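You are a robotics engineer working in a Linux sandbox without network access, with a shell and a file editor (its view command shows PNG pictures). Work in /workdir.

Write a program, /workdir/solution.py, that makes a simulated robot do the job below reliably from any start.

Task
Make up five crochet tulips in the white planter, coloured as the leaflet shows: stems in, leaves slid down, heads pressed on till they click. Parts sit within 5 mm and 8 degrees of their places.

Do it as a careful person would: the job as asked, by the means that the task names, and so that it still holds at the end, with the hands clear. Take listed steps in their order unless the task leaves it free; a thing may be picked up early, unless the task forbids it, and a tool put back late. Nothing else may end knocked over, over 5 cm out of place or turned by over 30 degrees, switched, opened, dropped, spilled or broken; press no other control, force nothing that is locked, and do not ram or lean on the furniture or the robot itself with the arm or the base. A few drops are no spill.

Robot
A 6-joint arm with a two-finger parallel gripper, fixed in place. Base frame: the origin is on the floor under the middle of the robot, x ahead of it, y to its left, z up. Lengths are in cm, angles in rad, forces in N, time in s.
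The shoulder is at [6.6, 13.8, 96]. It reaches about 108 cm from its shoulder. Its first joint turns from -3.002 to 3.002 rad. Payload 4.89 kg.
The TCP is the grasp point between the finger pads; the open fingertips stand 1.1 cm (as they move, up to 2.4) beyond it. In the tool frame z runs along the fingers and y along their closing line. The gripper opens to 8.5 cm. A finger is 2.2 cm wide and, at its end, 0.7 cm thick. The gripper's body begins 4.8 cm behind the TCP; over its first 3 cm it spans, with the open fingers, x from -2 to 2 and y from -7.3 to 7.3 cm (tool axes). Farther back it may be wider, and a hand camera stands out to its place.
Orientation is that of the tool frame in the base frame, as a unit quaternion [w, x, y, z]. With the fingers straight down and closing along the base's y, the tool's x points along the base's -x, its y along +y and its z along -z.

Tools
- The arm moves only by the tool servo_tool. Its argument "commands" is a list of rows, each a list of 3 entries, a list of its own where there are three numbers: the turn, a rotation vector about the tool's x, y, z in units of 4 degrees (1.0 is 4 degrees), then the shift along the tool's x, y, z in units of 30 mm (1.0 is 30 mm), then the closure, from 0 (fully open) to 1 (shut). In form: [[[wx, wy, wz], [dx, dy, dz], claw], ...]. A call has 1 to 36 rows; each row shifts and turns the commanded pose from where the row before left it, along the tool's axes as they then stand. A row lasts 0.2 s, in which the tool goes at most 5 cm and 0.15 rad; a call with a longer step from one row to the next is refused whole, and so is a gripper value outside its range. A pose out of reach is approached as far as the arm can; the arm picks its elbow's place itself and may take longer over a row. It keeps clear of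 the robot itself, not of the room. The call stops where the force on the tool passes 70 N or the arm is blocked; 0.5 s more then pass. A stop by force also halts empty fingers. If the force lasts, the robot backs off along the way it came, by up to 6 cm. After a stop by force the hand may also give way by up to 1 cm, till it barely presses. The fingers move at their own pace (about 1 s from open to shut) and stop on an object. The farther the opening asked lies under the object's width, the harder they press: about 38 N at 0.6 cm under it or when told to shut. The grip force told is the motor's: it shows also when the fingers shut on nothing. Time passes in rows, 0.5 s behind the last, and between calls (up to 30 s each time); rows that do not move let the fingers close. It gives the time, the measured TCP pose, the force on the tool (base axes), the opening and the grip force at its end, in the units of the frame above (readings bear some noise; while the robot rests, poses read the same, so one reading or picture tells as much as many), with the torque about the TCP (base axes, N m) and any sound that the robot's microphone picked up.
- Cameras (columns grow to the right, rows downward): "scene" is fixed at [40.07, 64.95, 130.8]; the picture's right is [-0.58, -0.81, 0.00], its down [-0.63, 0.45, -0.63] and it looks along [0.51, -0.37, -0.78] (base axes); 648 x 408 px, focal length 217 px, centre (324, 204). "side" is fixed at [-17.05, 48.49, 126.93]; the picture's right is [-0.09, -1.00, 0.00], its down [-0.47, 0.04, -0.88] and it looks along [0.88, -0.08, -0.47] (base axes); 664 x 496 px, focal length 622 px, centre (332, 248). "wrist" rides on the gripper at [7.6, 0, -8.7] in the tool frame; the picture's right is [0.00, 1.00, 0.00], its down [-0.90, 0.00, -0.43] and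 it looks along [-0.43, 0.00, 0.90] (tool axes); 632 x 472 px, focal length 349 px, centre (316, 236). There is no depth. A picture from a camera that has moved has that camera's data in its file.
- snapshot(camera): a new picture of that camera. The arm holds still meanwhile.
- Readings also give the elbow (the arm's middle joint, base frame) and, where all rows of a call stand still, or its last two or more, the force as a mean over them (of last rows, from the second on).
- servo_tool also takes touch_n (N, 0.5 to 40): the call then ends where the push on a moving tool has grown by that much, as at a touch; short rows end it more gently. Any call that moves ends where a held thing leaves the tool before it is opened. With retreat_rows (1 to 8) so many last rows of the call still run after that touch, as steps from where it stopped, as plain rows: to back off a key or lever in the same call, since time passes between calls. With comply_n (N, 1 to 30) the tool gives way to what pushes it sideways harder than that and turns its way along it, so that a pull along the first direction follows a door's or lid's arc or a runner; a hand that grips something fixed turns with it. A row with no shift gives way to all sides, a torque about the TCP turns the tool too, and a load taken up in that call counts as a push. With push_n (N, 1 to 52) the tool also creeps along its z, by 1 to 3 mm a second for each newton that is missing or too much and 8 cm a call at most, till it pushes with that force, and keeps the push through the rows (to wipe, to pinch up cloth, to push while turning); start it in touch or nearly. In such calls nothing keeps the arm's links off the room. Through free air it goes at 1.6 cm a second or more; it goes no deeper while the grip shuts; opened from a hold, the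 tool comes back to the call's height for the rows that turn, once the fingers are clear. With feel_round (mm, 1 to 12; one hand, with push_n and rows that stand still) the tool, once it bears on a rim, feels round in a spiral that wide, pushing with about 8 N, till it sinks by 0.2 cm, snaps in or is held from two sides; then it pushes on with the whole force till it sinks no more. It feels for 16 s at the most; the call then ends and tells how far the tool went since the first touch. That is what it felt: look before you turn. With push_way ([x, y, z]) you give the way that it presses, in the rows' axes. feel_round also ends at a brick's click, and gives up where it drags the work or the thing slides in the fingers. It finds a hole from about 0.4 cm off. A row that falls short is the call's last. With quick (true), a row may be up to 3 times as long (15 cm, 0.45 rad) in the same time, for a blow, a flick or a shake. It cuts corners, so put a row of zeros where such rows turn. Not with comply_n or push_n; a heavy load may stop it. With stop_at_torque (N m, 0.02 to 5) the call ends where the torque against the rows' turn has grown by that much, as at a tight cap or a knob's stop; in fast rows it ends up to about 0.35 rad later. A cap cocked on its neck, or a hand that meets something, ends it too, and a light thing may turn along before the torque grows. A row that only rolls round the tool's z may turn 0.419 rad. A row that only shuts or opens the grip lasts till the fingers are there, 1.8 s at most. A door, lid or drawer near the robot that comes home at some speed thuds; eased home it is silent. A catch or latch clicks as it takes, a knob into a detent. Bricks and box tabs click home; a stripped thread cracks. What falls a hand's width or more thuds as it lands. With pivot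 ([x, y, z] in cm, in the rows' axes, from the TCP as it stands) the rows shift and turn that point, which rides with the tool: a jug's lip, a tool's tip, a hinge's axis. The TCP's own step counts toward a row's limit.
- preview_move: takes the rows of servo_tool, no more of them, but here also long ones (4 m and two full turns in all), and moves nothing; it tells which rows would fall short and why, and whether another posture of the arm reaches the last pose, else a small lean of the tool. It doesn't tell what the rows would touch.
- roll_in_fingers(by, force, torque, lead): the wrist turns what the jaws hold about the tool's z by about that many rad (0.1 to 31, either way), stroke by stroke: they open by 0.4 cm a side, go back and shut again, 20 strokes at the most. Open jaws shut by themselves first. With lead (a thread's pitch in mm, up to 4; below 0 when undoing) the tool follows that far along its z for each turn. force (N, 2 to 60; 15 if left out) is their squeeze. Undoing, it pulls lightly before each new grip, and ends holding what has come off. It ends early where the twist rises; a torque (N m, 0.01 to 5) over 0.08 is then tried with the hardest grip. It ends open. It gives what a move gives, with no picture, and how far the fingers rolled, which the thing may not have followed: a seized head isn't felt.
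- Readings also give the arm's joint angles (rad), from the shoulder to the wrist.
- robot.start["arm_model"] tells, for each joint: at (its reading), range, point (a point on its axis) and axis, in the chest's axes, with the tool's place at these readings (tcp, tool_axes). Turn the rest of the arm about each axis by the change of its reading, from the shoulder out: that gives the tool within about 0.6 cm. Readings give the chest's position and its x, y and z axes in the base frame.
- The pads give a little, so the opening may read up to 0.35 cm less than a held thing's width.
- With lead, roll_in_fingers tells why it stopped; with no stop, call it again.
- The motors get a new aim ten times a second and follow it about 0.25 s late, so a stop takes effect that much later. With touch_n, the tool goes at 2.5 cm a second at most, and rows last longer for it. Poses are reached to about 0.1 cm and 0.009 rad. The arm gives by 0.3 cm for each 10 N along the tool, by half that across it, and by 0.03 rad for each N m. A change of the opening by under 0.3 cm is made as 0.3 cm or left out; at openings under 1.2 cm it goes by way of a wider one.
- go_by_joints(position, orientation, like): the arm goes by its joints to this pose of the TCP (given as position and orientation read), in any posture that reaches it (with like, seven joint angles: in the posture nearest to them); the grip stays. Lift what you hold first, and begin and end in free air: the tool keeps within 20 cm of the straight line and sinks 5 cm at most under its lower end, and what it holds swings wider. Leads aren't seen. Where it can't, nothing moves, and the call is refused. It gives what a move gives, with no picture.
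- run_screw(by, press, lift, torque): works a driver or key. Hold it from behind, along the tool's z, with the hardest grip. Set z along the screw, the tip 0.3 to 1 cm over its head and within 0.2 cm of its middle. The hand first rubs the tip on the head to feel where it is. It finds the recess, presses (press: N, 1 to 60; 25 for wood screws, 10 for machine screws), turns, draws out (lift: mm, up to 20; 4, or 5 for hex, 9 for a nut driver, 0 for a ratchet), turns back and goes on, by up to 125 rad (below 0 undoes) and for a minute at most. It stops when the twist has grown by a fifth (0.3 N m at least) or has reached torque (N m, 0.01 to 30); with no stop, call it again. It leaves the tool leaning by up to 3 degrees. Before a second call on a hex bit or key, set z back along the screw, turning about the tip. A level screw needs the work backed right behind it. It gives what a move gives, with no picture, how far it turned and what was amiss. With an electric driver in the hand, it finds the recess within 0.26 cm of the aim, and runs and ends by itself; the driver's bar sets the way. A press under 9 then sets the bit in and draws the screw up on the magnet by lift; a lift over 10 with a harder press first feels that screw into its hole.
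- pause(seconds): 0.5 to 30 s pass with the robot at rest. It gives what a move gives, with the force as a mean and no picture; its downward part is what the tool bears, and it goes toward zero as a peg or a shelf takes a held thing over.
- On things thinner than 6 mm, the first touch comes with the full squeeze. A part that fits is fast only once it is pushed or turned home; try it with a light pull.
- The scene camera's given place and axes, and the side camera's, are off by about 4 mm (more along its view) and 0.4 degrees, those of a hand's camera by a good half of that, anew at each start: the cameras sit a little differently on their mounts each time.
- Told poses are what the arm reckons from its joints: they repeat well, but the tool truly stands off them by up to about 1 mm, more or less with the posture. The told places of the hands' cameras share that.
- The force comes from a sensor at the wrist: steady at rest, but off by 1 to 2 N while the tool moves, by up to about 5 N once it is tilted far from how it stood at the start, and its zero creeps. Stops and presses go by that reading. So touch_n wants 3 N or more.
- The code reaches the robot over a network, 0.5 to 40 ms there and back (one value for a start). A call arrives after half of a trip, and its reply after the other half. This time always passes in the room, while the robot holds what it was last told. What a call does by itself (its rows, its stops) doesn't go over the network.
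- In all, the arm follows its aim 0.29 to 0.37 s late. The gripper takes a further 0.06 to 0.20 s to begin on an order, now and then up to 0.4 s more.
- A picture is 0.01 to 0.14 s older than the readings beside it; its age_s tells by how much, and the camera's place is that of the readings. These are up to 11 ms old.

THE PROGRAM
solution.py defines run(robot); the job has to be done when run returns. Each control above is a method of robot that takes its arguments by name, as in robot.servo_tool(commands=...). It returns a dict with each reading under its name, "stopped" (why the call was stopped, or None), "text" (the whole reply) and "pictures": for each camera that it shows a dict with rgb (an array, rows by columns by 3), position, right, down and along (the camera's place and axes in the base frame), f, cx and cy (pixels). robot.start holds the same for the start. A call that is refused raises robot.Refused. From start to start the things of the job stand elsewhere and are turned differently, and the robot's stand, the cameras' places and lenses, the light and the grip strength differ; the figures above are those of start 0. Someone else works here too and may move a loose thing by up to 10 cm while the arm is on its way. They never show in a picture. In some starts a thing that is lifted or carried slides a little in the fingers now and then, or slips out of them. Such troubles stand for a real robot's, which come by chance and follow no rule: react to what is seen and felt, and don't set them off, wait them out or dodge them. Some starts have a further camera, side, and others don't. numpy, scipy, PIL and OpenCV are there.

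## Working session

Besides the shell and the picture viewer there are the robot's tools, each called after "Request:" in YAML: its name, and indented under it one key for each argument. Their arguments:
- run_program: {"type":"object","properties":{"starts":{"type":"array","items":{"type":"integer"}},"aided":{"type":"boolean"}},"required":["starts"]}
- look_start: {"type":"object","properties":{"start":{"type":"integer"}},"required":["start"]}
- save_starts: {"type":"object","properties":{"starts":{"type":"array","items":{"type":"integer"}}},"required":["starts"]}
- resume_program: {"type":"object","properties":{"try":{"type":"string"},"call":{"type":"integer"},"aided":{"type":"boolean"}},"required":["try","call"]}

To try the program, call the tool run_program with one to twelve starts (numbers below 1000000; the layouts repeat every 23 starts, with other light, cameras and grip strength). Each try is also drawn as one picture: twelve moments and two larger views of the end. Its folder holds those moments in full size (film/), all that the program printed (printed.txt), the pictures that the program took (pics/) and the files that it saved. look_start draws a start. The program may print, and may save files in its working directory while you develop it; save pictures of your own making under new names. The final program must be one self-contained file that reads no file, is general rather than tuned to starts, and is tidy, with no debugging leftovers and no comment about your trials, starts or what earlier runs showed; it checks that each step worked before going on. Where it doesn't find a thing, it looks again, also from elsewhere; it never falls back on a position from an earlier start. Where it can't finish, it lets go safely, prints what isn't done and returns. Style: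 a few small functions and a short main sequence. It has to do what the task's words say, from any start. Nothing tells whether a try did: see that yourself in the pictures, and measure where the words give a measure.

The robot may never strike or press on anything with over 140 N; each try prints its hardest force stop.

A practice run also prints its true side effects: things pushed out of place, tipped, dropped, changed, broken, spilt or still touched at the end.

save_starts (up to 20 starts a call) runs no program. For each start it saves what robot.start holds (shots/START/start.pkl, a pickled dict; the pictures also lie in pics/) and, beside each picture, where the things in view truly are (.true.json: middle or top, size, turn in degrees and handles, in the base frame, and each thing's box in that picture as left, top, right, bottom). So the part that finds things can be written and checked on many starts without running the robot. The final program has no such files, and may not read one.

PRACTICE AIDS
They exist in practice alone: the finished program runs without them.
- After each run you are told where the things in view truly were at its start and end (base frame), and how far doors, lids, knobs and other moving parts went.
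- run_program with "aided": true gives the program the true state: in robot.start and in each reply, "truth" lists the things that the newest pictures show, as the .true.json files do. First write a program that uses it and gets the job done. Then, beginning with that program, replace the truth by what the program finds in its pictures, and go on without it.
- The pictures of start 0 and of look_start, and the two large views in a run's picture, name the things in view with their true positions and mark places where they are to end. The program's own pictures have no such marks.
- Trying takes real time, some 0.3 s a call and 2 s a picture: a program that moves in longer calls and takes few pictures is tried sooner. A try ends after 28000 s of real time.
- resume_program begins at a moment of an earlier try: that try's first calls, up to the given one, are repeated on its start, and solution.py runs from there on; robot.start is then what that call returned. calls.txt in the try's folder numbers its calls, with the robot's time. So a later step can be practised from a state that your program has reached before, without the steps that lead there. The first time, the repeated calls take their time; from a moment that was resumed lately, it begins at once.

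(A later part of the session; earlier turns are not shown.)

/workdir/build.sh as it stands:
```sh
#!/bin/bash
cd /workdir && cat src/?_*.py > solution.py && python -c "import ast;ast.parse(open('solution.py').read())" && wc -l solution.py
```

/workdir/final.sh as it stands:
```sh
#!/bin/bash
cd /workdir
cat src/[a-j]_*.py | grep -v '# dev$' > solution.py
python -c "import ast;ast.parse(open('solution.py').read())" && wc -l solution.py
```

```bash
cd /workdir && cut -c1-200 runs/025_start128/notes.txt | head -90; ./final.sh; cp solution.py final_v2.py
```

```text
STUDY pic 11 19 things; weakest [0.67 0.7  0.79]
SHIFT leaf [ 49.55 -72.25  75.2 ] to [ 69.99 -36.4   81.1 ] 3.08 80 False 0 0
 look leaf [ 49.55 -72.25  75.2 ] [ 0.02  0.03 -0.01] [ 0.89 42.  ]
 grasp 0.48 39.7 [ 0.16  0.58 -0.19] [-8.8, 0.4, 9.8]
 load [-0.17 -0.01  0.03] [-0.92 -1.12  0.78] [ 0.9 67. ]
 down [-0.01 -0.02 -0.06]
 left [ 0.02  0.01 -0.02] [ 0.41 -0.06 -0.56] [ 0.91 54.  ]
PLACE stem 4 grip 14 [0.43 0.31 0.12] t 118.4
 look stem [ 57.9  -51.42  82.31] [-0.01 -0.03 -0.  ] [ 0.68 16.  ]
 grasp 0.77 44.3 [ 0.04  0.01 -0.06] [-1.7, -1.4, 0.5]
 load [-0.16 -0.02  0.18] [ 0.16 -0.16  0.2 ] [ 0.59 14.  ]
 mouth [ 0.76  0.01 -0.  ] [ 0.88 22.  ]
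 peck [0. 0.] [ 0.04  0.13 -1.47] [0.8, -0.2, -0.2] 
 home [ 0.07  0.01 -0.18] [0.3, -0.6, 2.6] 
 left [-0.08  0.19 -0.  ] [-0.95 -0.16  3.18] [ 0.24 14.  ]
PRINT Looking again: the stem has not stayed where it was put
  row stem [10.4  0.   1.6] [-0. -0. -0.] 0.81 0.0
STUDY pic 28 19 things; weakest [0.69 0.76 0.79]
PLACE stem 3 grip 13 [0.34 0.3  0.06] t 212.1
 look stem [ 68.37 -49.11  82.31] [ 0.02 -0.02 -0.  ] [ 0.65 17.  ]
 grasp 0.8 43.4 [ 0.08 -0.04 -0.07] [0.1, -0.2, 0.1]
 load [-0.11  0.   -0.04] [ 0.08 -0.2   0.02] [ 0.9 36. ]
 mouth [ 0.    0.01 -0.01] [ 0.88 23.  ]
 peck [0. 0.] [-0.06  0.03 -1.36] [0.3, -0.2, -0.2] 
 home [ 0.04 -0.01  0.06] [0.3, -0.1, 0.2] 
 left [0.01 0.12 0.01] [-0.66 -0.29 -1.27] [ 0.68 16.  ]
PLACE stem 2 grip 13 [0.34 0.28 0.06] t 253.7
 look stem [ 63.09 -51.56  82.31] [ 0.01 -0.02 -0.  ] [ 0.68 16.  ]
 grasp 0.8 43.5 [ 0.03 -0.07  0.01] [-0.3, -1.1, 0.3]
 load [-0.06  0.   -0.08] [-0.   -0.14  0.  ] [ 0.88 38.  ]
 mouth [ 0.01  0.   -0.01] [ 0.88 23.  ]
 peck [0. 0.] [-0.02  0.   -1.31] [-2.1, 0.4, 1.4] 
 home [0.03 0.02 0.06] [0.5, -0.4, 0.6] 
 left [0.04 0.01 0.  ] [ 0.    0.03 -2.29] [ 0.74 16.  ]
PLACE stem 1 grip 12 [0.27 0.27 0.  ] t 289.7
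 look stem [ 63.25 -46.36  82.31] [-0.03  0.06  0.  ] [ 0.82 31.  ]
 grasp 0.77 43.8 [-0.03 -0.01  0.03] [0.1, 0.2, -0.1]
 load [-0.03 -0.   -0.05] [ 0.02 -0.19 -0.02] [ 0.91 87.  ]
 mouth [ 0.    0.03 -0.  ] [ 0.89 24.  ]
 peck [0. 0.] [-0.04 -0.01 -1.47] [0.4, -0.1, 0.4] 
 home [ 0.01 -0.01  0.01] [0.1, -0.2, -0.1] 
 left [ 0.02  0.04 -0.  ] [-0.14  0.02  0.27] [ 0.71 28.  ]
PLACE stem 0 grip 12 [0.27 0.27 0.  ] t 323.4
 look stem [ 58.04 -46.23  82.31] [-0.01  0.08  0.  ] [ 0.82 30.  ]
 grasp 0.8 43.6 [-0.03  0.01  0.06] [-0.1, -0.4, 0.0]
 load [-0.01 -0.   -0.14] [ 0.05 -0.32  0.01] [ 0.9 87. ]
 mouth [ 0.02  0.04 -0.  ] [ 0.89 24.  ]
 peck [0. 0.] [ 0.02  0.02 -1.4 ] [-1.5, -0.7, 0.0] 
 home [0.09 0.01 0.05] [0.2, -0.3, 0.2] 
 left [ 0.04  0.02 -0.01] [-0.13  0.24  2.6 ] [ 0.74 28.  ]
PLACE leaf 4 grip 63 [0.42 0.98 0.08] t 357.1
 look leaf [ 41.39 -59.24  75.31] [ 0.    0.05 -0.01] [ 0.93 54.  ]
 grasp 0.06 36.1 [-0.04  0.02  0.04] [-1.4, -1.8, 0.7]
 load [-0.08 -0.01  0.18] [-0.6   2.48  1.32] [  0.87 139.  ]
 mouth [0.06 0.02 0.02] [ 0.75 37.  ]
 peck [0. 0.] [ 0.1  -0.09 -2.31] [0.7, -0.1, -0.4] 
 home [ 0.06 -0.   -0.14] [0.2, 0.3, 1.3] 
 left [ 0.13 -0.1  -0.03] [-0.36 -0.31 -1.09] [ 0.89 53.  ]
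PLACE leaf 3 grip 63 [0.42 1.01 0.08] t 406.7
 look leaf [ 69.43 -33.31  75.34] [-0.02  0.02 -0.01] [ 0.93 53.  ]
 grasp 0.06 35.9 [-0.04  0.02  0.02] [-1.3, -1.6, 0.2]
 load [-0.01 -0.04  0.07] [-0.6  -0.27  0.97] [  0.82 138.  ]
 mouth [ 0.11 -0.06 -0.01] [ 0.75 37.  ]
 peck [0. 0.] [ 0.06  0.03 -2.12] [0.7, 0.0, 0.1] 
 home [ 0.08 -0.08 -0.18] [0.4, -0.3, 2.2] 
 left [ 0.09 -0.08 -0.02] [-0.1  -0.47 -0.84] [ 0.89 53.  ]
PLACE leaf 2 grip 63 [0.46 0.88 0.08] t 469.0
 look leaf [ 59.92 -87.06  75.28] [ 0.01  0.01 -0.  ] [ 0.89 53.  ]
 grasp 0.19 37.3 [-0.02 -0.   -0.02] [1.1, 0.3, -0.2]
 load [-0.03 -0.05 -0.09] [ 1.12  1.25 -1.22] [  0.9 133. ]
 mouth [ 0.04 -0.09  0.01] [ 0.74 36.  ]
 peck [0. 0.] [ 0.08 -0.12 -1.21] [0.5, 0.0, 1.2] 
 peck [-0.04  0.04] [-0.07  0.03 -2.32] [0.5, -0.1, 0.2] 
 home [-0.01  0.04 -0.08] [0.6, -0.4, 0.4] 
 left [ 0.01  0.06 -0.01] [-0.06 -0.85  1.87] [ 0.72 55.  ]
PLACE leaf 1 grip 1 [0.43 0.9  0.08] t 513.6
 look leaf [ 50.08 -80.1   75.3 ] [ 0.01  0.05 -0.01] [ 0.85 52.  ]
 grasp 0.06 35.1 [-0.02 -0.09 -0.03] [1.3, 0.8, 0.6]
 load [-0.05 -0.   -0.01] [0.19 0.8  0.29] [  0.89 142.  ]
 mouth [0.07 0.15 0.  ] [ 0.75 33.  ]
 peck [0. 0.] [-0.02 -0.   -2.11] [-1.5, -1.4, 0.5] 
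 home [-0.03  0.01  0.2 ] [-1.1, -1.9, 0.5] 
 left [ 0.06 -0.04 -0.01] [ 0.05 -0.64 -1.74] [ 0.8 51. ]
PLACE leaf 0 grip 39 [0.35 1.25 0.  ] t 566.6
 look leaf [ 69.53 -67.23  75.28] [-0.03 -0.02 -0.  ] [ 0.94 66.  ]
 grasp 0.19 37.6 [ 0.04  0.03 -0.01] [1.2, 1.2, -0.6]
 load [-0.05  0.16 -0.02] [-2.1  -0.57 -2.91] [  0.88 184.  ]
 mouth [0.16 0.06 0.01] [ 0.74 44.  ]
 peck [0. 0.] [-0.05  0.01 -2.24] [-0.3, -0.8, 0.0] 
 home [ 0.01  0.08 -0.16] [-0.6, -0.6, 2.7] 
1733 solution.py
```

Request:
run_program:
  starts: [300,301,302,303,304,305,306,307,308,309,310,311]

```text
start 300: the program ran to its end; ended at 928 s after 505 calls; force stops 0; side effects: none; picture: runs/026_start300/film.png
truly, at the start (base frame, cm): white planter middle [69.5, -60.5, 76.7], turned -90.0 degrees; tulip stem middle [65.6, -32.8, 81.5], turned 177.0 degrees; leaf pair middle [55.4, -62.2, 79.5], turned 2.0 degrees; tulip stem middle [65.3, -38.0, 81.5], turned 177.0 degrees; leaf pair middle [61.9, -71.0, 76.1], turned -51.0 degrees; tulip stem middle [70.8, -33.1, 81.5], turned 177.0 degrees; leaf pair middle [57.8, -84.1, 79.5], turned -74.0 degrees; tulip stem middle [70.5, -38.3, 81.5], turned 177.0 degrees; leaf pair middle [51.0, -83.3, 78.1], turned 140.0 degrees; tulip stem middle [75.8, -36.0, 81.5], turned 177.0 degrees; leaf pair middle [67.3, -83.4, 78.1], turned 56.0 degrees; pink tulip head middle [53.3, -26.8, 75.8], turned 163.0 degrees; yellow tulip head middle [62.6, -25.2, 75.8], turned 115.0 degrees; red tulip head middle [77.3, -58.1, 75.8], turned 7.0 degrees; yellow tulip head middle [56.6, -47.1, 77.2], turned 154.0 degrees; pink tulip head middle [51.4, -35.5, 75.8], turned 126.0 degrees
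truly, at the end (base frame, cm): white planter middle [69.5, -60.5, 76.7], turned -90.0 degrees; tulip stem middle [69.6, -65.7, 82.7], turned 155.0 degrees; leaf pair middle [69.4, -60.4, 83.3], turned -1.0 degrees; tulip stem middle [69.5, -70.9, 82.7], turned 140.0 degrees; leaf pair middle [69.5, -50.0, 83.3], turned -1.0 degrees; tulip stem middle [69.6, -55.3, 82.7], turned 174.0 degrees; leaf pair middle [69.6, -70.9, 83.3], turned -2.0 degrees; tulip stem middle [69.5, -50.1, 82.7], turned -161.0 degrees; leaf pair middle [69.6, -65.7, 83.3], turned -178.0 degrees; tulip stem middle [69.5, -60.5, 82.7], turned 105.0 degrees; leaf pair middle [69.6, -55.4, 83.3], turned 180.0 degrees; pink tulip head middle [69.6, -70.9, 91.1], turned -171.0 degrees; yellow tulip head middle [69.6, -65.7, 91.1], turned -158.0 degrees; red tulip head middle [69.5, -60.5, 91.1], turned 167.0 degrees; yellow tulip head middle [69.6, -55.3, 91.1], turned 128.0 degrees; pink tulip head middle [69.5, -50.1, 91.1], turned 127.0 degrees
Looking again: there is no clear way

start 301: the program ran to its end; ended at 821 s after 434 calls; force stops 0; side effects: none; picture: runs/026_start301/film.png
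truly, at the start (base frame, cm): white planter middle [49.5, -70.5, 76.7], turned -90.0 degrees; tulip stem middle [48.6, -46.2, 81.5], turned 178.0 degrees; leaf pair middle [34.6, -97.8, 78.1], turned 72.0 degrees; tulip stem middle [48.5, -51.4, 81.5], turned 178.0 degrees; leaf pair middle [57.5, -67.7, 78.1], turned 71.0 degrees; tulip stem middle [53.8, -46.3, 81.5], turned 178.0 degrees; leaf pair middle [37.4, -84.8, 79.5], turned 3.0 degrees; tulip stem middle [53.7, -51.5, 81.5], turned 178.0 degrees; leaf pair middle [41.8, -75.5, 78.1], turned 107.0 degrees; tulip stem middle [59.0, -49.1, 81.5], turned 178.0 degrees; leaf pair middle [51.7, -88.0, 78.1], turned -1.0 degrees; pink tulip head middle [31.1, -48.0, 75.8], turned 138.0 degrees; yellow tulip head middle [38.3, -61.9, 77.2], turned 11.0 degrees; red tulip head middle [34.7, -37.4, 75.8], turned -153.0 degrees; yellow tulip head middle [31.8, -56.6, 75.9], turned 178.0 degrees; pink tulip head middle [43.3, -39.8, 75.8], turned -21.0 degrees
truly, at the end (base frame, cm): white planter middle [49.5, -70.5, 76.7], turned -90.0 degrees; tulip stem middle [49.6, -65.3, 82.7], turned 107.0 degrees; leaf pair middle [49.5, -70.5, 83.3], turned -179.0 degrees; tulip stem middle [49.6, -60.1, 82.7], turned -146.0 degrees; leaf pair middle [49.6, -60.1, 83.3], turned -179.0 degrees; tulip stem middle [49.4, -75.6, 82.7], turned 106.0 degrees; leaf pair middle [49.5, -80.8, 83.3], turned -1.0 degrees; tulip stem middle [49.5, -80.9, 82.7], turned 105.0 degrees; leaf pair middle [49.5, -65.3, 83.3], turned -179.0 degrees; tulip stem middle [49.5, -70.6, 82.7], turned 143.0 degrees; leaf pair middle [49.4, -75.6, 83.3], turned -1.0 degrees; pink tulip head middle [49.7, -60.1, 91.1], turned 125.0 degrees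; yellow tulip head middle [49.4, -75.6, 91.1], turned 91.0 degrees; red tulip head middle [49.5, -70.6, 91.1], turned 137.0 degrees; yellow tulip head middle [49.6, -65.3, 91.1], turned 142.0 degrees; pink tulip head middle [49.5, -80.9, 91.1], turned 85.0 degrees

start 302: the program ran to its end; ended at 873 s after 440 calls; force stops 0; side effects: none; picture: runs/026_start302/film.png
truly, at the start (base frame, cm): white planter middle [58.9, -62.8, 76.7], turned -90.0 degrees; tulip stem middle [57.6, -35.6, 81.5], turned 174.0 degrees; leaf pair middle [44.9, -62.7, 79.5], turned 13.0 degrees; tulip stem middle [57.0, -40.8, 81.5], turned 174.0 degrees; leaf pair middle [45.5, -72.5, 79.5], turned -143.0 degrees; tulip stem middle [62.8, -36.2, 81.5], turned 174.0 degrees; leaf pair middle [58.9, -82.8, 78.1], turned 98.0 degrees; tulip stem middle [62.2, -41.4, 81.5], turned 174.0 degrees; leaf pair middle [46.7, -80.6, 79.5], turned 76.0 degrees; tulip stem middle [67.6, -39.3, 81.5], turned 174.0 degrees; leaf pair middle [50.8, -86.7, 78.1], turned -164.0 degrees; pink tulip head middle [47.2, -36.5, 77.1], turned -90.0 degrees; yellow tulip head middle [47.2, -27.8, 75.8], turned 59.0 degrees; red tulip head middle [52.7, -27.9, 75.8], turned 94.0 degrees; yellow tulip head middle [67.8, -57.3, 75.8], turned 125.0 degrees; pink tulip head middle [42.4, -49.6, 75.8], turned 135.0 degrees
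truly, at the end (base frame, cm): white planter middle [58.9, -62.8, 76.7], turned -90.0 degrees; tulip stem middle [58.8, -57.6, 82.7], turned 174.0 degrees; leaf pair middle [58.8, -57.6, 83.3], turned -1.0 degrees; tulip stem middle [58.9, -52.5, 82.7], turned -163.0 degrees; leaf pair middle [58.9, -73.2, 83.3], turned 179.0 degrees; tulip stem middle [58.9, -62.8, 82.7], turned -162.0 degrees; leaf pair middle [58.8, -52.4, 83.3], turned 1.0 degrees; tulip stem middle [58.9, -73.2, 82.7], turned 127.0 degrees; leaf pair middle [58.8, -68.0, 83.3], turned 0.0 degrees; tulip stem middle [58.8, -68.0, 82.7], turned -163.0 degrees; leaf pair middle [58.8, -62.8, 83.3], turned 179.0 degrees; pink tulip head middle [58.9, -73.2, 91.1], turned -178.0 degrees; yellow tulip head middle [58.8, -68.0, 91.1], turned -174.0 degrees; red tulip head middle [58.9, -62.8, 91.1], turned 164.0 degrees; yellow tulip head middle [58.8, -57.6, 91.1], turned 147.0 degrees; pink tulip head middle [58.8, -52.4, 91.1], turned 106.0 degrees
Looking again: a head is not where it was

start 303: the program ran to its end; ended at 1204 s after 629 calls; force stops 0; side effects: none; picture: runs/026_start303/film.png
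truly, at the start (base frame, cm): white planter middle [74.0, 39.2, 76.7], turned -42.0 degrees; tulip stem middle [55.0, 55.4, 81.5], turned -139.0 degrees; leaf pair middle [70.9, 28.6, 79.5], turned 19.0 degrees; tulip stem middle [58.4, 51.5, 81.5], turned -139.0 degrees; leaf pair middle [88.5, 27.6, 78.1], turned 59.0 degrees; tulip stem middle [58.9, 58.9, 81.5], turned -139.0 degrees; leaf pair middle [85.3, 12.9, 78.1], turned -135.0 degrees; tulip stem middle [62.3, 54.9, 81.5], turned -139.0 degrees; leaf pair middle [81.2, 15.3, 79.5], turned -139.0 degrees; tulip stem middle [64.5, 60.3, 81.5], turned -139.0 degrees; leaf pair middle [81.1, 4.3, 78.1], turned -85.0 degrees; pink tulip head middle [51.2, 37.1, 75.8], turned 139.0 degrees; yellow tulip head middle [75.9, 48.8, 75.8], turned -54.0 degrees; red tulip head middle [39.2, 53.7, 75.8], turned -159.0 degrees; yellow tulip head middle [48.0, 50.4, 77.1], turned -154.0 degrees; pink tulip head middle [52.1, 63.8, 75.8], turned -33.0 degrees
truly, at the end (base frame, cm): white planter middle [74.0, 39.2, 76.7], turned -42.0 degrees; tulip stem middle [70.1, 42.7, 82.7], turned -147.0 degrees; leaf pair middle [66.3, 46.3, 83.3], turned 47.0 degrees; tulip stem middle [66.3, 46.2, 82.7], turned -150.0 degrees; leaf pair middle [77.8, 35.8, 83.3], turned 48.0 degrees; tulip stem middle [77.8, 35.7, 82.7], turned -150.0 degrees; leaf pair middle [70.1, 42.6, 83.3], turned -132.0 degrees; tulip stem middle [74.0, 39.2, 82.7], turned -149.0 degrees; leaf pair middle [74.0, 39.2, 83.3], turned -132.0 degrees; tulip stem middle [81.7, 32.3, 82.7], turned -163.0 degrees; leaf pair middle [81.7, 32.2, 83.3], turned -132.0 degrees; pink tulip head middle [81.7, 32.3, 91.1], turned -87.0 degrees; yellow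 tulip head middle [77.8, 35.7, 91.1], turned -68.0 degrees; red tulip head middle [74.0, 39.2, 91.1], turned -130.0 degrees; yellow tulip head middle [70.1, 42.7, 91.1], turned 68.0 degrees; pink tulip head middle [66.3, 46.2, 91.1], turned -162.0 degrees
Looking again: the head does not go in
Looking again: the head does not go in
Looking again: the head does not go in
Looking again: the head does not go in

start 304: the program ran to its end; ended at 912 s after 470 calls; force stops 0; side effects: none; picture: runs/026_start304/film.png
truly, at the start (base frame, cm): white planter middle [63.9, -70.2, 76.7], turned -66.0 degrees; tulip stem middle [59.4, -46.5, 81.5], turned -176.0 degrees; leaf pair middle [47.6, -75.0, 79.5], turned -8.0 degrees; tulip stem middle [59.8, -51.6, 81.5], turned -176.0 degrees; leaf pair middle [40.3, -78.5, 76.0], turned 171.0 degrees; tulip stem middle [64.6, -46.1, 81.5], turned -176.0 degrees; leaf pair middle [47.0, -88.2, 79.5], turned -9.0 degrees; tulip stem middle [65.0, -51.3, 81.5], turned -176.0 degrees; leaf pair middle [42.1, -97.0, 79.5], turned -28.0 degrees; tulip stem middle [70.0, -48.3, 81.5], turned -176.0 degrees; leaf pair middle [58.2, -91.9, 78.1], turned 120.0 degrees; pink tulip head middle [57.1, -35.1, 75.8], turned -171.0 degrees; yellow tulip head middle [48.3, -32.8, 75.8], turned 126.0 degrees; red tulip head middle [43.1, -33.8, 75.8], turned 17.0 degrees; yellow tulip head middle [42.9, -51.1, 75.8], turned -134.0 degrees; pink tulip head middle [42.8, -59.5, 75.8], turned -34.0 degrees
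truly, at the end (base frame, cm): white planter middle [63.9, -70.2, 76.7], turned -66.0 degrees; tulip stem middle [59.8, -60.7, 82.7], turned 160.0 degrees; leaf pair middle [68.1, -79.7, 83.3], turned 23.0 degrees; tulip stem middle [68.0, -79.7, 82.7], turned 65.0 degrees; leaf pair middle [63.9, -70.1, 83.3], turned -155.0 degrees; tulip stem middle [61.9, -65.4, 82.7], turned -128.0 degrees; leaf pair middle [65.9, -74.9, 83.3], turned 23.0 degrees; tulip stem middle [66.0, -74.9, 82.7], turned 151.0 degrees; leaf pair middle [61.8, -65.4, 83.3], turned 22.0 degrees; tulip stem middle [64.0, -70.1, 82.7], turned -176.0 degrees; leaf pair middle [59.8, -60.7, 83.3], turned -154.0 degrees; pink tulip head middle [59.8, -60.6, 91.1], turned 157.0 degrees; yellow tulip head middle [65.9, -74.9, 91.1], turned 25.0 degrees; red tulip head middle [64.0, -70.1, 91.1], turned 156.0 degrees; yellow tulip head middle [61.9, -65.4, 91.1], turned 150.0 degrees; pink tulip head middle [68.0, -79.7, 91.1], turned 109.0 degrees

start 305: the program ran to its end; ended at 732 s after 413 calls; force stops 0; side effects: none; picture: runs/026_start305/film.png
truly, at the start (base frame, cm): white planter middle [54.5, -60.5, 76.7], turned -90.0 degrees; tulip stem middle [50.8, -35.9, 81.5], turned -180.0 degrees; leaf pair middle [56.8, -78.0, 78.1], turned -4.0 degrees; tulip stem middle [50.8, -41.1, 81.5], turned -180.0 degrees; leaf pair middle [35.1, -76.1, 76.0], turned -164.0 degrees; tulip stem middle [56.0, -35.9, 81.5], turned -180.0 degrees; leaf pair middle [64.9, -59.1, 78.1], turned 127.0 degrees; tulip stem middle [56.0, -41.1, 81.5], turned 180.0 degrees; leaf pair middle [49.7, -87.7, 78.1], turned -33.0 degrees; tulip stem middle [61.2, -38.5, 81.5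], turned -180.0 degrees; leaf pair middle [34.7, -83.9, 75.2], turned -97.0 degrees; pink tulip head middle [42.6, -25.6, 75.8], turned -104.0 degrees; yellow tulip head middle [40.6, -47.2, 77.2], turned -27.0 degrees; red tulip head middle [47.3, -24.7, 75.8], turned 50.0 degrees; yellow tulip head middle [62.6, -51.1, 75.8], turned 105.0 degrees; pink tulip head middle [36.9, -40.6, 75.8], turned -107.0 degrees
truly, at the end (base frame, cm): white planter middle [54.5, -60.5, 76.7], turned -90.0 degrees; tulip stem middle [54.6, -55.3, 82.7], turned 180.0 degrees; leaf pair middle [54.5, -60.4, 83.3], turned -1.0 degrees; tulip stem middle [54.6, -50.1, 82.7], turned -137.0 degrees; leaf pair middle [54.5, -55.3, 83.3], turned -179.0 degrees; tulip stem middle [54.5, -65.7, 82.7], turned -180.0 degrees; leaf pair middle [54.4, -65.7, 83.3], turned 179.0 degrees; tulip stem middle [54.5, -60.5, 82.7], turned -156.0 degrees; leaf pair middle [54.4, -70.9, 83.3], turned -1.0 degrees; tulip stem middle [54.5, -70.8, 82.7], turned -135.0 degrees; leaf pair middle [54.6, -50.1, 83.3], turned 1.0 degrees; pink tulip head middle [54.5, -70.9, 91.1], turned 66.0 degrees; yellow tulip head middle [54.5, -65.7, 91.1], turned 50.0 degrees; red tulip head middle [54.5, -60.5, 91.1], turned 164.0 degrees; yellow tulip head middle [54.5, -55.3, 91.1], turned 160.0 degrees; pink tulip head middle [54.6, -50.1, 91.1], turned 148.0 degrees

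start 306: the program ran to its end; ended at 928 s after 499 calls; force stops 0; side effects: none; picture: runs/026_start306/film.png
truly, at the start (base frame, cm): white planter middle [64.5, -55.5, 76.7], turned -90.0 degrees; tulip stem middle [60.2, -27.6, 81.5], turned -175.0 degrees; leaf pair middle [51.5, -56.6, 79.5], turned 168.0 degrees; tulip stem middle [60.7, -32.8, 81.5], turned -175.0 degrees; leaf pair middle [61.6, -80.4, 78.1], turned -22.0 degrees; tulip stem middle [65.4, -27.2, 81.5], turned -175.0 degrees; leaf pair middle [47.1, -64.3, 78.1], turned 11.0 degrees; tulip stem middle [65.8, -32.4, 81.5], turned -175.0 degrees; leaf pair middle [50.4, -73.5, 79.5], turned -7.0 degrees; tulip stem middle [70.8, -29.3, 81.5], turned -175.0 degrees; leaf pair middle [47.0, -78.8, 79.5], turned 20.0 degrees; pink tulip head middle [51.8, -21.2, 75.8], turned 15.0 degrees; yellow tulip head middle [72.9, -53.4, 75.8], turned 70.0 degrees; red tulip head middle [46.7, -37.8, 75.8], turned 143.0 degrees; yellow tulip head middle [72.4, -61.2, 75.8], turned -97.0 degrees; pink tulip head middle [73.4, -46.9, 75.8], turned 110.0 degrees
truly, at the end (base frame, cm): white planter middle [64.5, -55.5, 76.7], turned -90.0 degrees; tulip stem middle [64.5, -50.3, 82.7], turned 171.0 degrees; leaf pair middle [64.5, -55.5, 83.3], turned -180.0 degrees; tulip stem middle [64.5, -45.1, 82.7], turned -153.0 degrees; leaf pair middle [64.4, -45.1, 83.3], turned -179.0 degrees; tulip stem middle [64.4, -60.6, 82.7], turned 174.0 degrees; leaf pair middle [64.6, -50.3, 83.3], turned -2.0 degrees; tulip stem middle [64.6, -55.4, 82.7], turned -162.0 degrees; leaf pair middle [64.5, -65.9, 83.3], turned 0.0 degrees; tulip stem middle [64.5, -65.8, 82.7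], turned 88.0 degrees; leaf pair middle [64.4, -60.7, 83.3], turned -2.0 degrees; pink tulip head middle [64.5, -65.9, 91.1], turned -149.0 degrees; yellow tulip head middle [64.5, -50.3, 91.1], turned 160.0 degrees; red tulip head middle [64.6, -55.4, 91.1], turned 154.0 degrees; yellow tulip head middle [64.3, -60.6, 91.1], turned -158.0 degrees; pink tulip head middle [64.5, -45.1, 91.1], turned 159.0 degrees

start 307: the program ran to its end; ended at 3189 s after 2002 calls; force stops 0; side effects: none; picture: runs/026_start307/film.png
truly, at the start (base frame, cm): white planter middle [59.7, -64.0, 76.7], turned -93.0 degrees; tulip stem middle [50.8, -35.9, 81.5], turned -180.0 degrees; leaf pair middle [42.0, -66.0, 79.5], turned 3.0 degrees; tulip stem middle [50.8, -41.1, 81.5], turned -180.0 degrees; leaf pair middle [44.6, -70.9, 79.5], turned 3.0 degrees; tulip stem middle [56.0, -35.9, 81.5], turned -180.0 degrees; leaf pair middle [49.0, -76.9, 78.1], turned -4.0 degrees; tulip stem middle [56.0, -41.1, 81.5], turned 180.0 degrees; leaf pair middle [45.2, -81.2, 79.5], turned 3.0 degrees; tulip stem middle [61.2, -38.5, 81.5], turned -180.0 degrees; leaf pair middle [40.4, -89.6, 78.1], turned 48.0 degrees; pink tulip head middle [48.1, -29.4, 75.8], turned 73.0 degrees; yellow tulip head middle [48.2, -53.7, 75.8], turned -104.0 degrees; red tulip head middle [41.5, -26.7, 75.8], turned -98.0 degrees; yellow tulip head middle [50.9, -46.9, 75.8], turned -95.0 degrees; pink tulip head middle [38.1, -43.9, 77.2], turned 78.0 degrees
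truly, at the end (base frame, cm): white planter middle [59.7, -64.0, 76.7], turned -93.0 degrees; tulip stem middle [59.9, -53.4, 82.7], turned 72.0 degrees; leaf pair middle [60.0, -53.5, 83.3], turned -4.0 degrees; tulip stem middle [59.9, -58.8, 82.7], turned 94.0 degrees; leaf pair middle [59.6, -64.1, 83.3], turned -4.0 degrees; tulip stem middle [59.7, -64.0, 82.7], turned -164.0 degrees; leaf pair middle [59.3, -69.2, 83.3], turned -4.0 degrees; tulip stem middle [59.4, -69.2, 82.7], turned 117.0 degrees; leaf pair middle [59.2, -74.4, 83.3], turned -4.0 degrees; tulip stem middle [59.2, -74.5, 82.7], turned 165.0 degrees; leaf pair middle [59.9, -58.8, 83.3], turned 178.0 degrees; pink tulip head middle [46.5, -83.5, 77.2], turned -69.0 degrees; yellow tulip head middle [59.9, -58.8, 91.1], turned -95.0 degrees; red tulip head middle [59.7, -64.0, 91.1], turned 161.0 degrees; yellow tulip head middle [59.4, -69.2, 91.1], turned -152.0 degrees; pink tulip head middle [59.2, -74.5, 91.1], turned 78.0 degrees
Looking again: the part has slipped out of the fingers
Looking again: the planter or its stem is not where it was
Looking again: the planter or its stem is not where it was
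Looking again: the planter or its stem is not where it was
Looking again: the part has slipped out of the fingers
Looking again: the stem does not go in
Looking again: the part has slipped out of the fingers
Looking again: the head does not go in
Looking again: the head does not go in
Looking again: the head does not go in
Looking again: the part has slipped out of the fingers
Looking again: the head does not go in
Looking again: the head does not go in
Looking again: the head does not go in
Looking again: the part has slipped out of the fingers
Not done: the head of tulip 1

start 308: the program ran to its end; ended at 1058 s after 525 calls; force stops 0; side effects: none; picture: runs/026_start308/film.png
truly, at the start (base frame, cm): white planter middle [59.5, -65.5, 76.7], turned -90.0 degrees; tulip stem middle [54.7, -42.3, 81.5], turned -176.0 degrees; leaf pair middle [40.7, -47.3, 78.1], turned -89.0 degrees; tulip stem middle [55.1, -47.5, 81.5], turned -176.0 degrees; leaf pair middle [41.4, -74.2, 78.1], turned 37.0 degrees; tulip stem middle [59.9, -42.0, 81.5], turned -176.0 degrees; leaf pair middle [41.7, -56.2, 78.1], turned -84.0 degrees; tulip stem middle [60.3, -47.1, 81.5], turned -176.0 degrees; leaf pair middle [55.2, -93.0, 78.1], turned -162.0 degrees; tulip stem middle [65.3, -44.2, 81.5], turned -176.0 degrees; leaf pair middle [43.0, -91.1, 78.1], turned -129.0 degrees; pink tulip head middle [66.9, -61.3, 75.8], turned -158.0 degrees; yellow tulip head middle [54.9, -31.4, 75.8], turned 141.0 degrees; red tulip head middle [53.0, -63.6, 75.8], turned -48.0 degrees; yellow tulip head middle [47.9, -45.8, 77.2], turned 98.0 degrees; pink tulip head middle [72.1, -39.0, 75.8], turned -178.0 degrees
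truly, at the end (base frame, cm): white planter middle [59.5, -65.5, 76.7], turned -90.0 degrees; tulip stem middle [59.5, -60.3, 82.7], turned 172.0 degrees; leaf pair middle [59.5, -65.5, 83.3], turned -178.0 degrees; tulip stem middle [59.6, -55.1, 82.7], turned -137.0 degrees; leaf pair middle [59.5, -70.7, 83.3], turned -1.0 degrees; tulip stem middle [59.5, -65.5, 82.7], turned -154.0 degrees; leaf pair middle [59.5, -75.9, 83.3], turned -178.0 degrees; tulip stem middle [59.6, -70.7, 82.7], turned 124.0 degrees; leaf pair middle [59.6, -55.0, 83.3], turned 180.0 degrees; tulip stem middle [59.6, -75.9, 82.7], turned 88.0 degrees; leaf pair middle [59.5, -60.3, 83.3], turned -1.0 degrees; pink tulip head middle [59.6, -75.9, 91.1], turned -179.0 degrees; yellow tulip head middle [59.6, -70.7, 91.1], turned -166.0 degrees; red tulip head middle [59.5, -65.5, 91.1], turned 69.0 degrees; yellow tulip head middle [59.5, -60.3, 91.1], turned 78.0 degrees; pink tulip head middle [59.6, -55.1, 91.1], turned 124.0 degrees
Looking again: something is in the way of the head
Looking again: something is in the way of the head
Looking again: something is in the way of the head

start 309: the program ran to its end; ended at 923 s after 448 calls; force stops 0; side effects: none; picture: runs/026_start309/film.png
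truly, at the start (base frame, cm): white planter middle [58.6, -55.8, 76.7], turned -89.0 degrees; tulip stem middle [59.2, -31.1, 81.5], turned 175.0 degrees; leaf pair middle [43.1, -49.9, 75.8], turned -2.0 degrees; tulip stem middle [58.7, -36.3, 81.5], turned 175.0 degrees; leaf pair middle [48.4, -83.4, 78.1], turned 179.0 degrees; tulip stem middle [64.4, -31.6, 81.5], turned 175.0 degrees; leaf pair middle [66.3, -58.6, 78.1], turned 80.0 degrees; tulip stem middle [63.9, -36.8, 81.5], turned 175.0 degrees; leaf pair middle [45.2, -63.7, 79.5], turned -44.0 degrees; tulip stem middle [69.3, -34.6, 81.5], turned 175.0 degrees; leaf pair middle [55.4, -74.5, 78.1], turned -21.0 degrees; pink tulip head middle [41.0, -31.4, 75.8], turned -24.0 degrees; yellow tulip head middle [59.4, -23.9, 75.8], turned 177.0 degrees; red tulip head middle [43.6, -20.0, 75.8], turned -148.0 degrees; yellow tulip head middle [49.4, -41.7, 77.2], turned 145.0 degrees; pink tulip head middle [69.4, -49.6, 75.8], turned -35.0 degrees
truly, at the end (base frame, cm): white planter middle [58.6, -55.8, 76.7], turned -89.0 degrees; tulip stem middle [58.5, -50.6, 82.7], turned 175.0 degrees; leaf pair middle [58.4, -50.6, 83.3], turned -177.0 degrees; tulip stem middle [58.5, -45.4, 82.7], turned -161.0 degrees; leaf pair middle [58.7, -66.3, 83.3], turned 180.0 degrees; tulip stem middle [58.6, -60.9, 82.7], turned 169.0 degrees; leaf pair middle [58.4, -55.9, 83.3], turned 180.0 degrees; tulip stem middle [58.4, -56.0, 82.7], turned -164.0 degrees; leaf pair middle [58.6, -60.9, 83.3], turned 0.0 degrees; tulip stem middle [58.7, -66.2, 82.7], turned 153.0 degrees; leaf pair middle [60.4, -74.5, 76.1], turned -47.0 degrees; pink tulip head middle [41.0, -31.4, 75.8], turned -24.0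 degrees; yellow tulip head middle [59.4, -23.9, 75.8], turned 177.0 degrees; red tulip head middle [43.6, -20.0, 75.8], turned -148.0 degrees; yellow tulip head middle [49.4, -41.7, 77.2], turned 147.0 degrees; pink tulip head middle [69.4, -49.6, 75.8], turned -35.0 degrees
Looking again: the part has slipped out of the fingers
Looking again: no grip gets a leaf to its place
Looking again: no grip gets a leaf to its place
Looking again: no grip gets a leaf to its place
Looking again: no grip gets a leaf to its place
Looking again: no grip gets a leaf to its place
Looking again: no grip gets a leaf to its place
Looking again: no grip gets a leaf to its place
Looking again: no grip gets a leaf to its place
Not done: the leaf of tulip 1, the head of tulip 3, the head of tulip 2, the head of tulip 4, the head of tulip 1, the head of tulip 5

start 310: the program ran to its end; ended at 1195 s after 550 calls; force stops 0; side effects: none; picture: runs/026_start310/film.png
truly, at the start (base frame, cm): white planter middle [50.1, -58.6, 76.7], turned -91.0 degrees; tulip stem middle [45.7, -31.7, 81.5], turned 176.0 degrees; leaf pair middle [31.5, -34.8, 78.1], turned 99.0 degrees; tulip stem middle [45.4, -36.9, 81.5], turned 176.0 degrees; leaf pair middle [57.4, -58.1, 78.1], turned -100.0 degrees; tulip stem middle [50.9, -32.1, 81.5], turned 176.0 degrees; leaf pair middle [31.1, -48.2, 78.1], turned -82.0 degrees; tulip stem middle [50.6, -37.3, 81.5], turned 176.0 degrees; leaf pair middle [35.4, -76.1, 79.5], turned -5.0 degrees; tulip stem middle [55.9, -35.1, 81.5], turned 176.0 degrees; leaf pair middle [40.4, -66.1, 78.1], turned -112.0 degrees; pink tulip head middle [35.9, -27.2, 77.2], turned 136.0 degrees; yellow tulip head middle [48.3, -76.5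, 75.8], turned -155.0 degrees; red tulip head middle [42.7, -24.9, 75.8], turned 87.0 degrees; yellow tulip head middle [44.7, -51.2, 75.8], turned -16.0 degrees; pink tulip head middle [37.5, -44.4, 77.8], turned 180.0 degrees
truly, at the end (base frame, cm): white planter middle [50.1, -58.6, 76.7], turned -91.0 degrees; tulip stem middle [50.2, -53.3, 82.7], turned -111.0 degrees; leaf pair middle [49.9, -63.7, 83.3], turned 177.0 degrees; tulip stem middle [50.4, -48.1, 82.7], turned -126.0 degrees; leaf pair middle [50.2, -53.3, 83.3], turned -2.0 degrees; tulip stem middle [49.9, -63.7, 82.7], turned 171.0 degrees; leaf pair middle [50.2, -58.6, 83.3], turned -2.0 degrees; tulip stem middle [50.1, -58.6, 82.7], turned -150.0 degrees; leaf pair middle [43.2, -68.0, 75.2], turned -13.0 degrees; tulip stem middle [50.1, -68.8, 82.7], turned 165.0 degrees; leaf pair middle [50.0, -68.9, 83.3], turned -3.0 degrees; pink tulip head middle [35.9, -27.2, 77.2], turned 136.0 degrees; yellow tulip head middle [48.3, -76.5, 75.8], turned -155.0 degrees; red tulip head middle [42.7, -24.9, 75.8], turned 87.0 degrees; yellow tulip head middle [65.7, -26.5, 75.8], turned 90.0 degrees; pink tulip head middle [37.5, -44.4, 77.8], turned 180.0 degrees
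Looking again: a leaf is not where it was
Looking again: the part has slipped out of the fingers
Looking again: something is in the way of the leaf
Looking again: something is in the way of the leaf
Looking again: something is in the way of the leaf
Looking again: something is in the way of the leaf
Looking again: something is in the way of the leaf
Looking again: something is in the way of the leaf
Looking again: something is in the way of the leaf
Looking again: something is in the way of the leaf
Not done: the leaf of tulip 1, the head of tulip 3, the head of tulip 2, the head of tulip 4, the head of tulip 1, the head of tulip 5

start 311: the program ran to its end; ended at 813 s after 446 calls; force stops 0; side effects: none; picture: runs/026_start311/film.png
truly, at the start (base frame, cm): white planter middle [49.3, -71.5, 76.7], turned -93.0 degrees; tulip stem middle [47.5, -46.6, 81.5], turned 172.0 degrees; leaf pair middle [36.1, -73.2, 79.5], turned 0.0 degrees; tulip stem middle [46.8, -51.8, 81.5], turned 172.0 degrees; leaf pair middle [36.2, -78.4, 79.5], turned 0.0 degrees; tulip stem middle [52.7, -47.3, 81.5], turned 172.0 degrees; leaf pair middle [50.1, -89.3, 78.1], turned 167.0 degrees; tulip stem middle [52.0, -52.5, 81.5], turned 172.0 degrees; leaf pair middle [31.4, -85.3, 78.1], turned 43.0 degrees; tulip stem middle [57.5, -50.6, 81.5], turned 172.0 degrees; leaf pair middle [40.0, -96.8, 78.1], turned -131.0 degrees; pink tulip head middle [38.2, -39.0, 75.8], turned 152.0 degrees; yellow tulip head middle [47.6, -38.8, 75.8], turned -157.0 degrees; red tulip head middle [31.4, -58.2, 75.8], turned 87.0 degrees; yellow tulip head middle [58.3, -62.5, 75.8], turned 101.0 degrees; pink tulip head middle [38.6, -47.2, 77.2], turned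 117.0 degrees
truly, at the end (base frame, cm): white planter middle [49.3, -71.5, 76.7], turned -93.0 degrees; tulip stem middle [49.6, -66.3, 82.7], turned 162.0 degrees; leaf pair middle [49.3, -71.5, 83.3], turned 176.0 degrees; tulip stem middle [49.8, -61.2, 82.7], turned -154.0 degrees; leaf pair middle [49.1, -76.7, 83.3], turned -3.0 degrees; tulip stem middle [49.4, -71.6, 82.7], turned -171.0 degrees; leaf pair middle [49.8, -61.2, 83.3], turned -180.0 degrees; tulip stem middle [49.1, -76.8, 82.7], turned 114.0 degrees; leaf pair middle [48.9, -81.9, 83.3], turned -4.0 degrees; tulip stem middle [48.9, -81.9, 82.7], turned 122.0 degrees; leaf pair middle [49.5, -66.3, 83.3], turned 175.0 degrees; pink tulip head middle [49.8, -61.2, 91.1], turned 140.0 degrees; yellow tulip head middle [49.1, -76.8, 91.1], turned 72.0 degrees; red tulip head middle [49.4, -71.6, 91.1], turned 135.0 degrees; yellow tulip head middle [49.6, -66.3, 91.1], turned 143.0 degrees; pink tulip head middle [48.9, -81.9, 91.1], turned -162.0 degrees
```

```bash
cd /workdir && ./build.sh; cat src/z_dev.py; ls runs/026_start309 runs/026_start309/film
```

```text
1769 solution.py
import pickle as _pk, time as _tm
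_LOG=[]; _DUMPS=[]
np.set_printoptions(precision=2,suppress=True,linewidth=200)
import builtins as _b
def note(*a):
    with open('notes.txt','a') as f: _b.print(*a,file=f)
def print(*a): _b.print(*a,flush=True); note('PRINT',*a)
def keep(picture,hand):
    _LOG.append(({k:v for k,v in picture.items() if k!='rgb'},{k:v for k,v in hand.reading.items() if k not in('pictures','text')},hand.load and (hand.load.shape.name,hand.load.shape.colour,hand.load.pose)))
    _pk.dump(dict(log=_LOG,mount=hand.lens.mount,cast=hand.lens.cast,dumps=_DUMPS),open('log.pkl','wb'))
def dump(bench,views):
    _DUMPS.append((len(_LOG),len(views),[(t.shape.name,t.shape.colour,t.pose.copy()) for t in bench.things]))
    note("STUDY pic",len(_LOG),len(bench.things),"things; weakest",np.sort([t.share for t in bench.things if t.shape not in STANDING])[:3])
runs/026_start309:
calls.txt
film
film.png
pics
printed.txt
solution.py

runs/026_start309/film:
00_0s.png
01_44s.png
02_84s.png
03_122s.png
04_176s.png
05_219s.png
06_305s.png
07_380s.png
08_523s.png
09_728s.png
10_819s.png
11_923s.png
```

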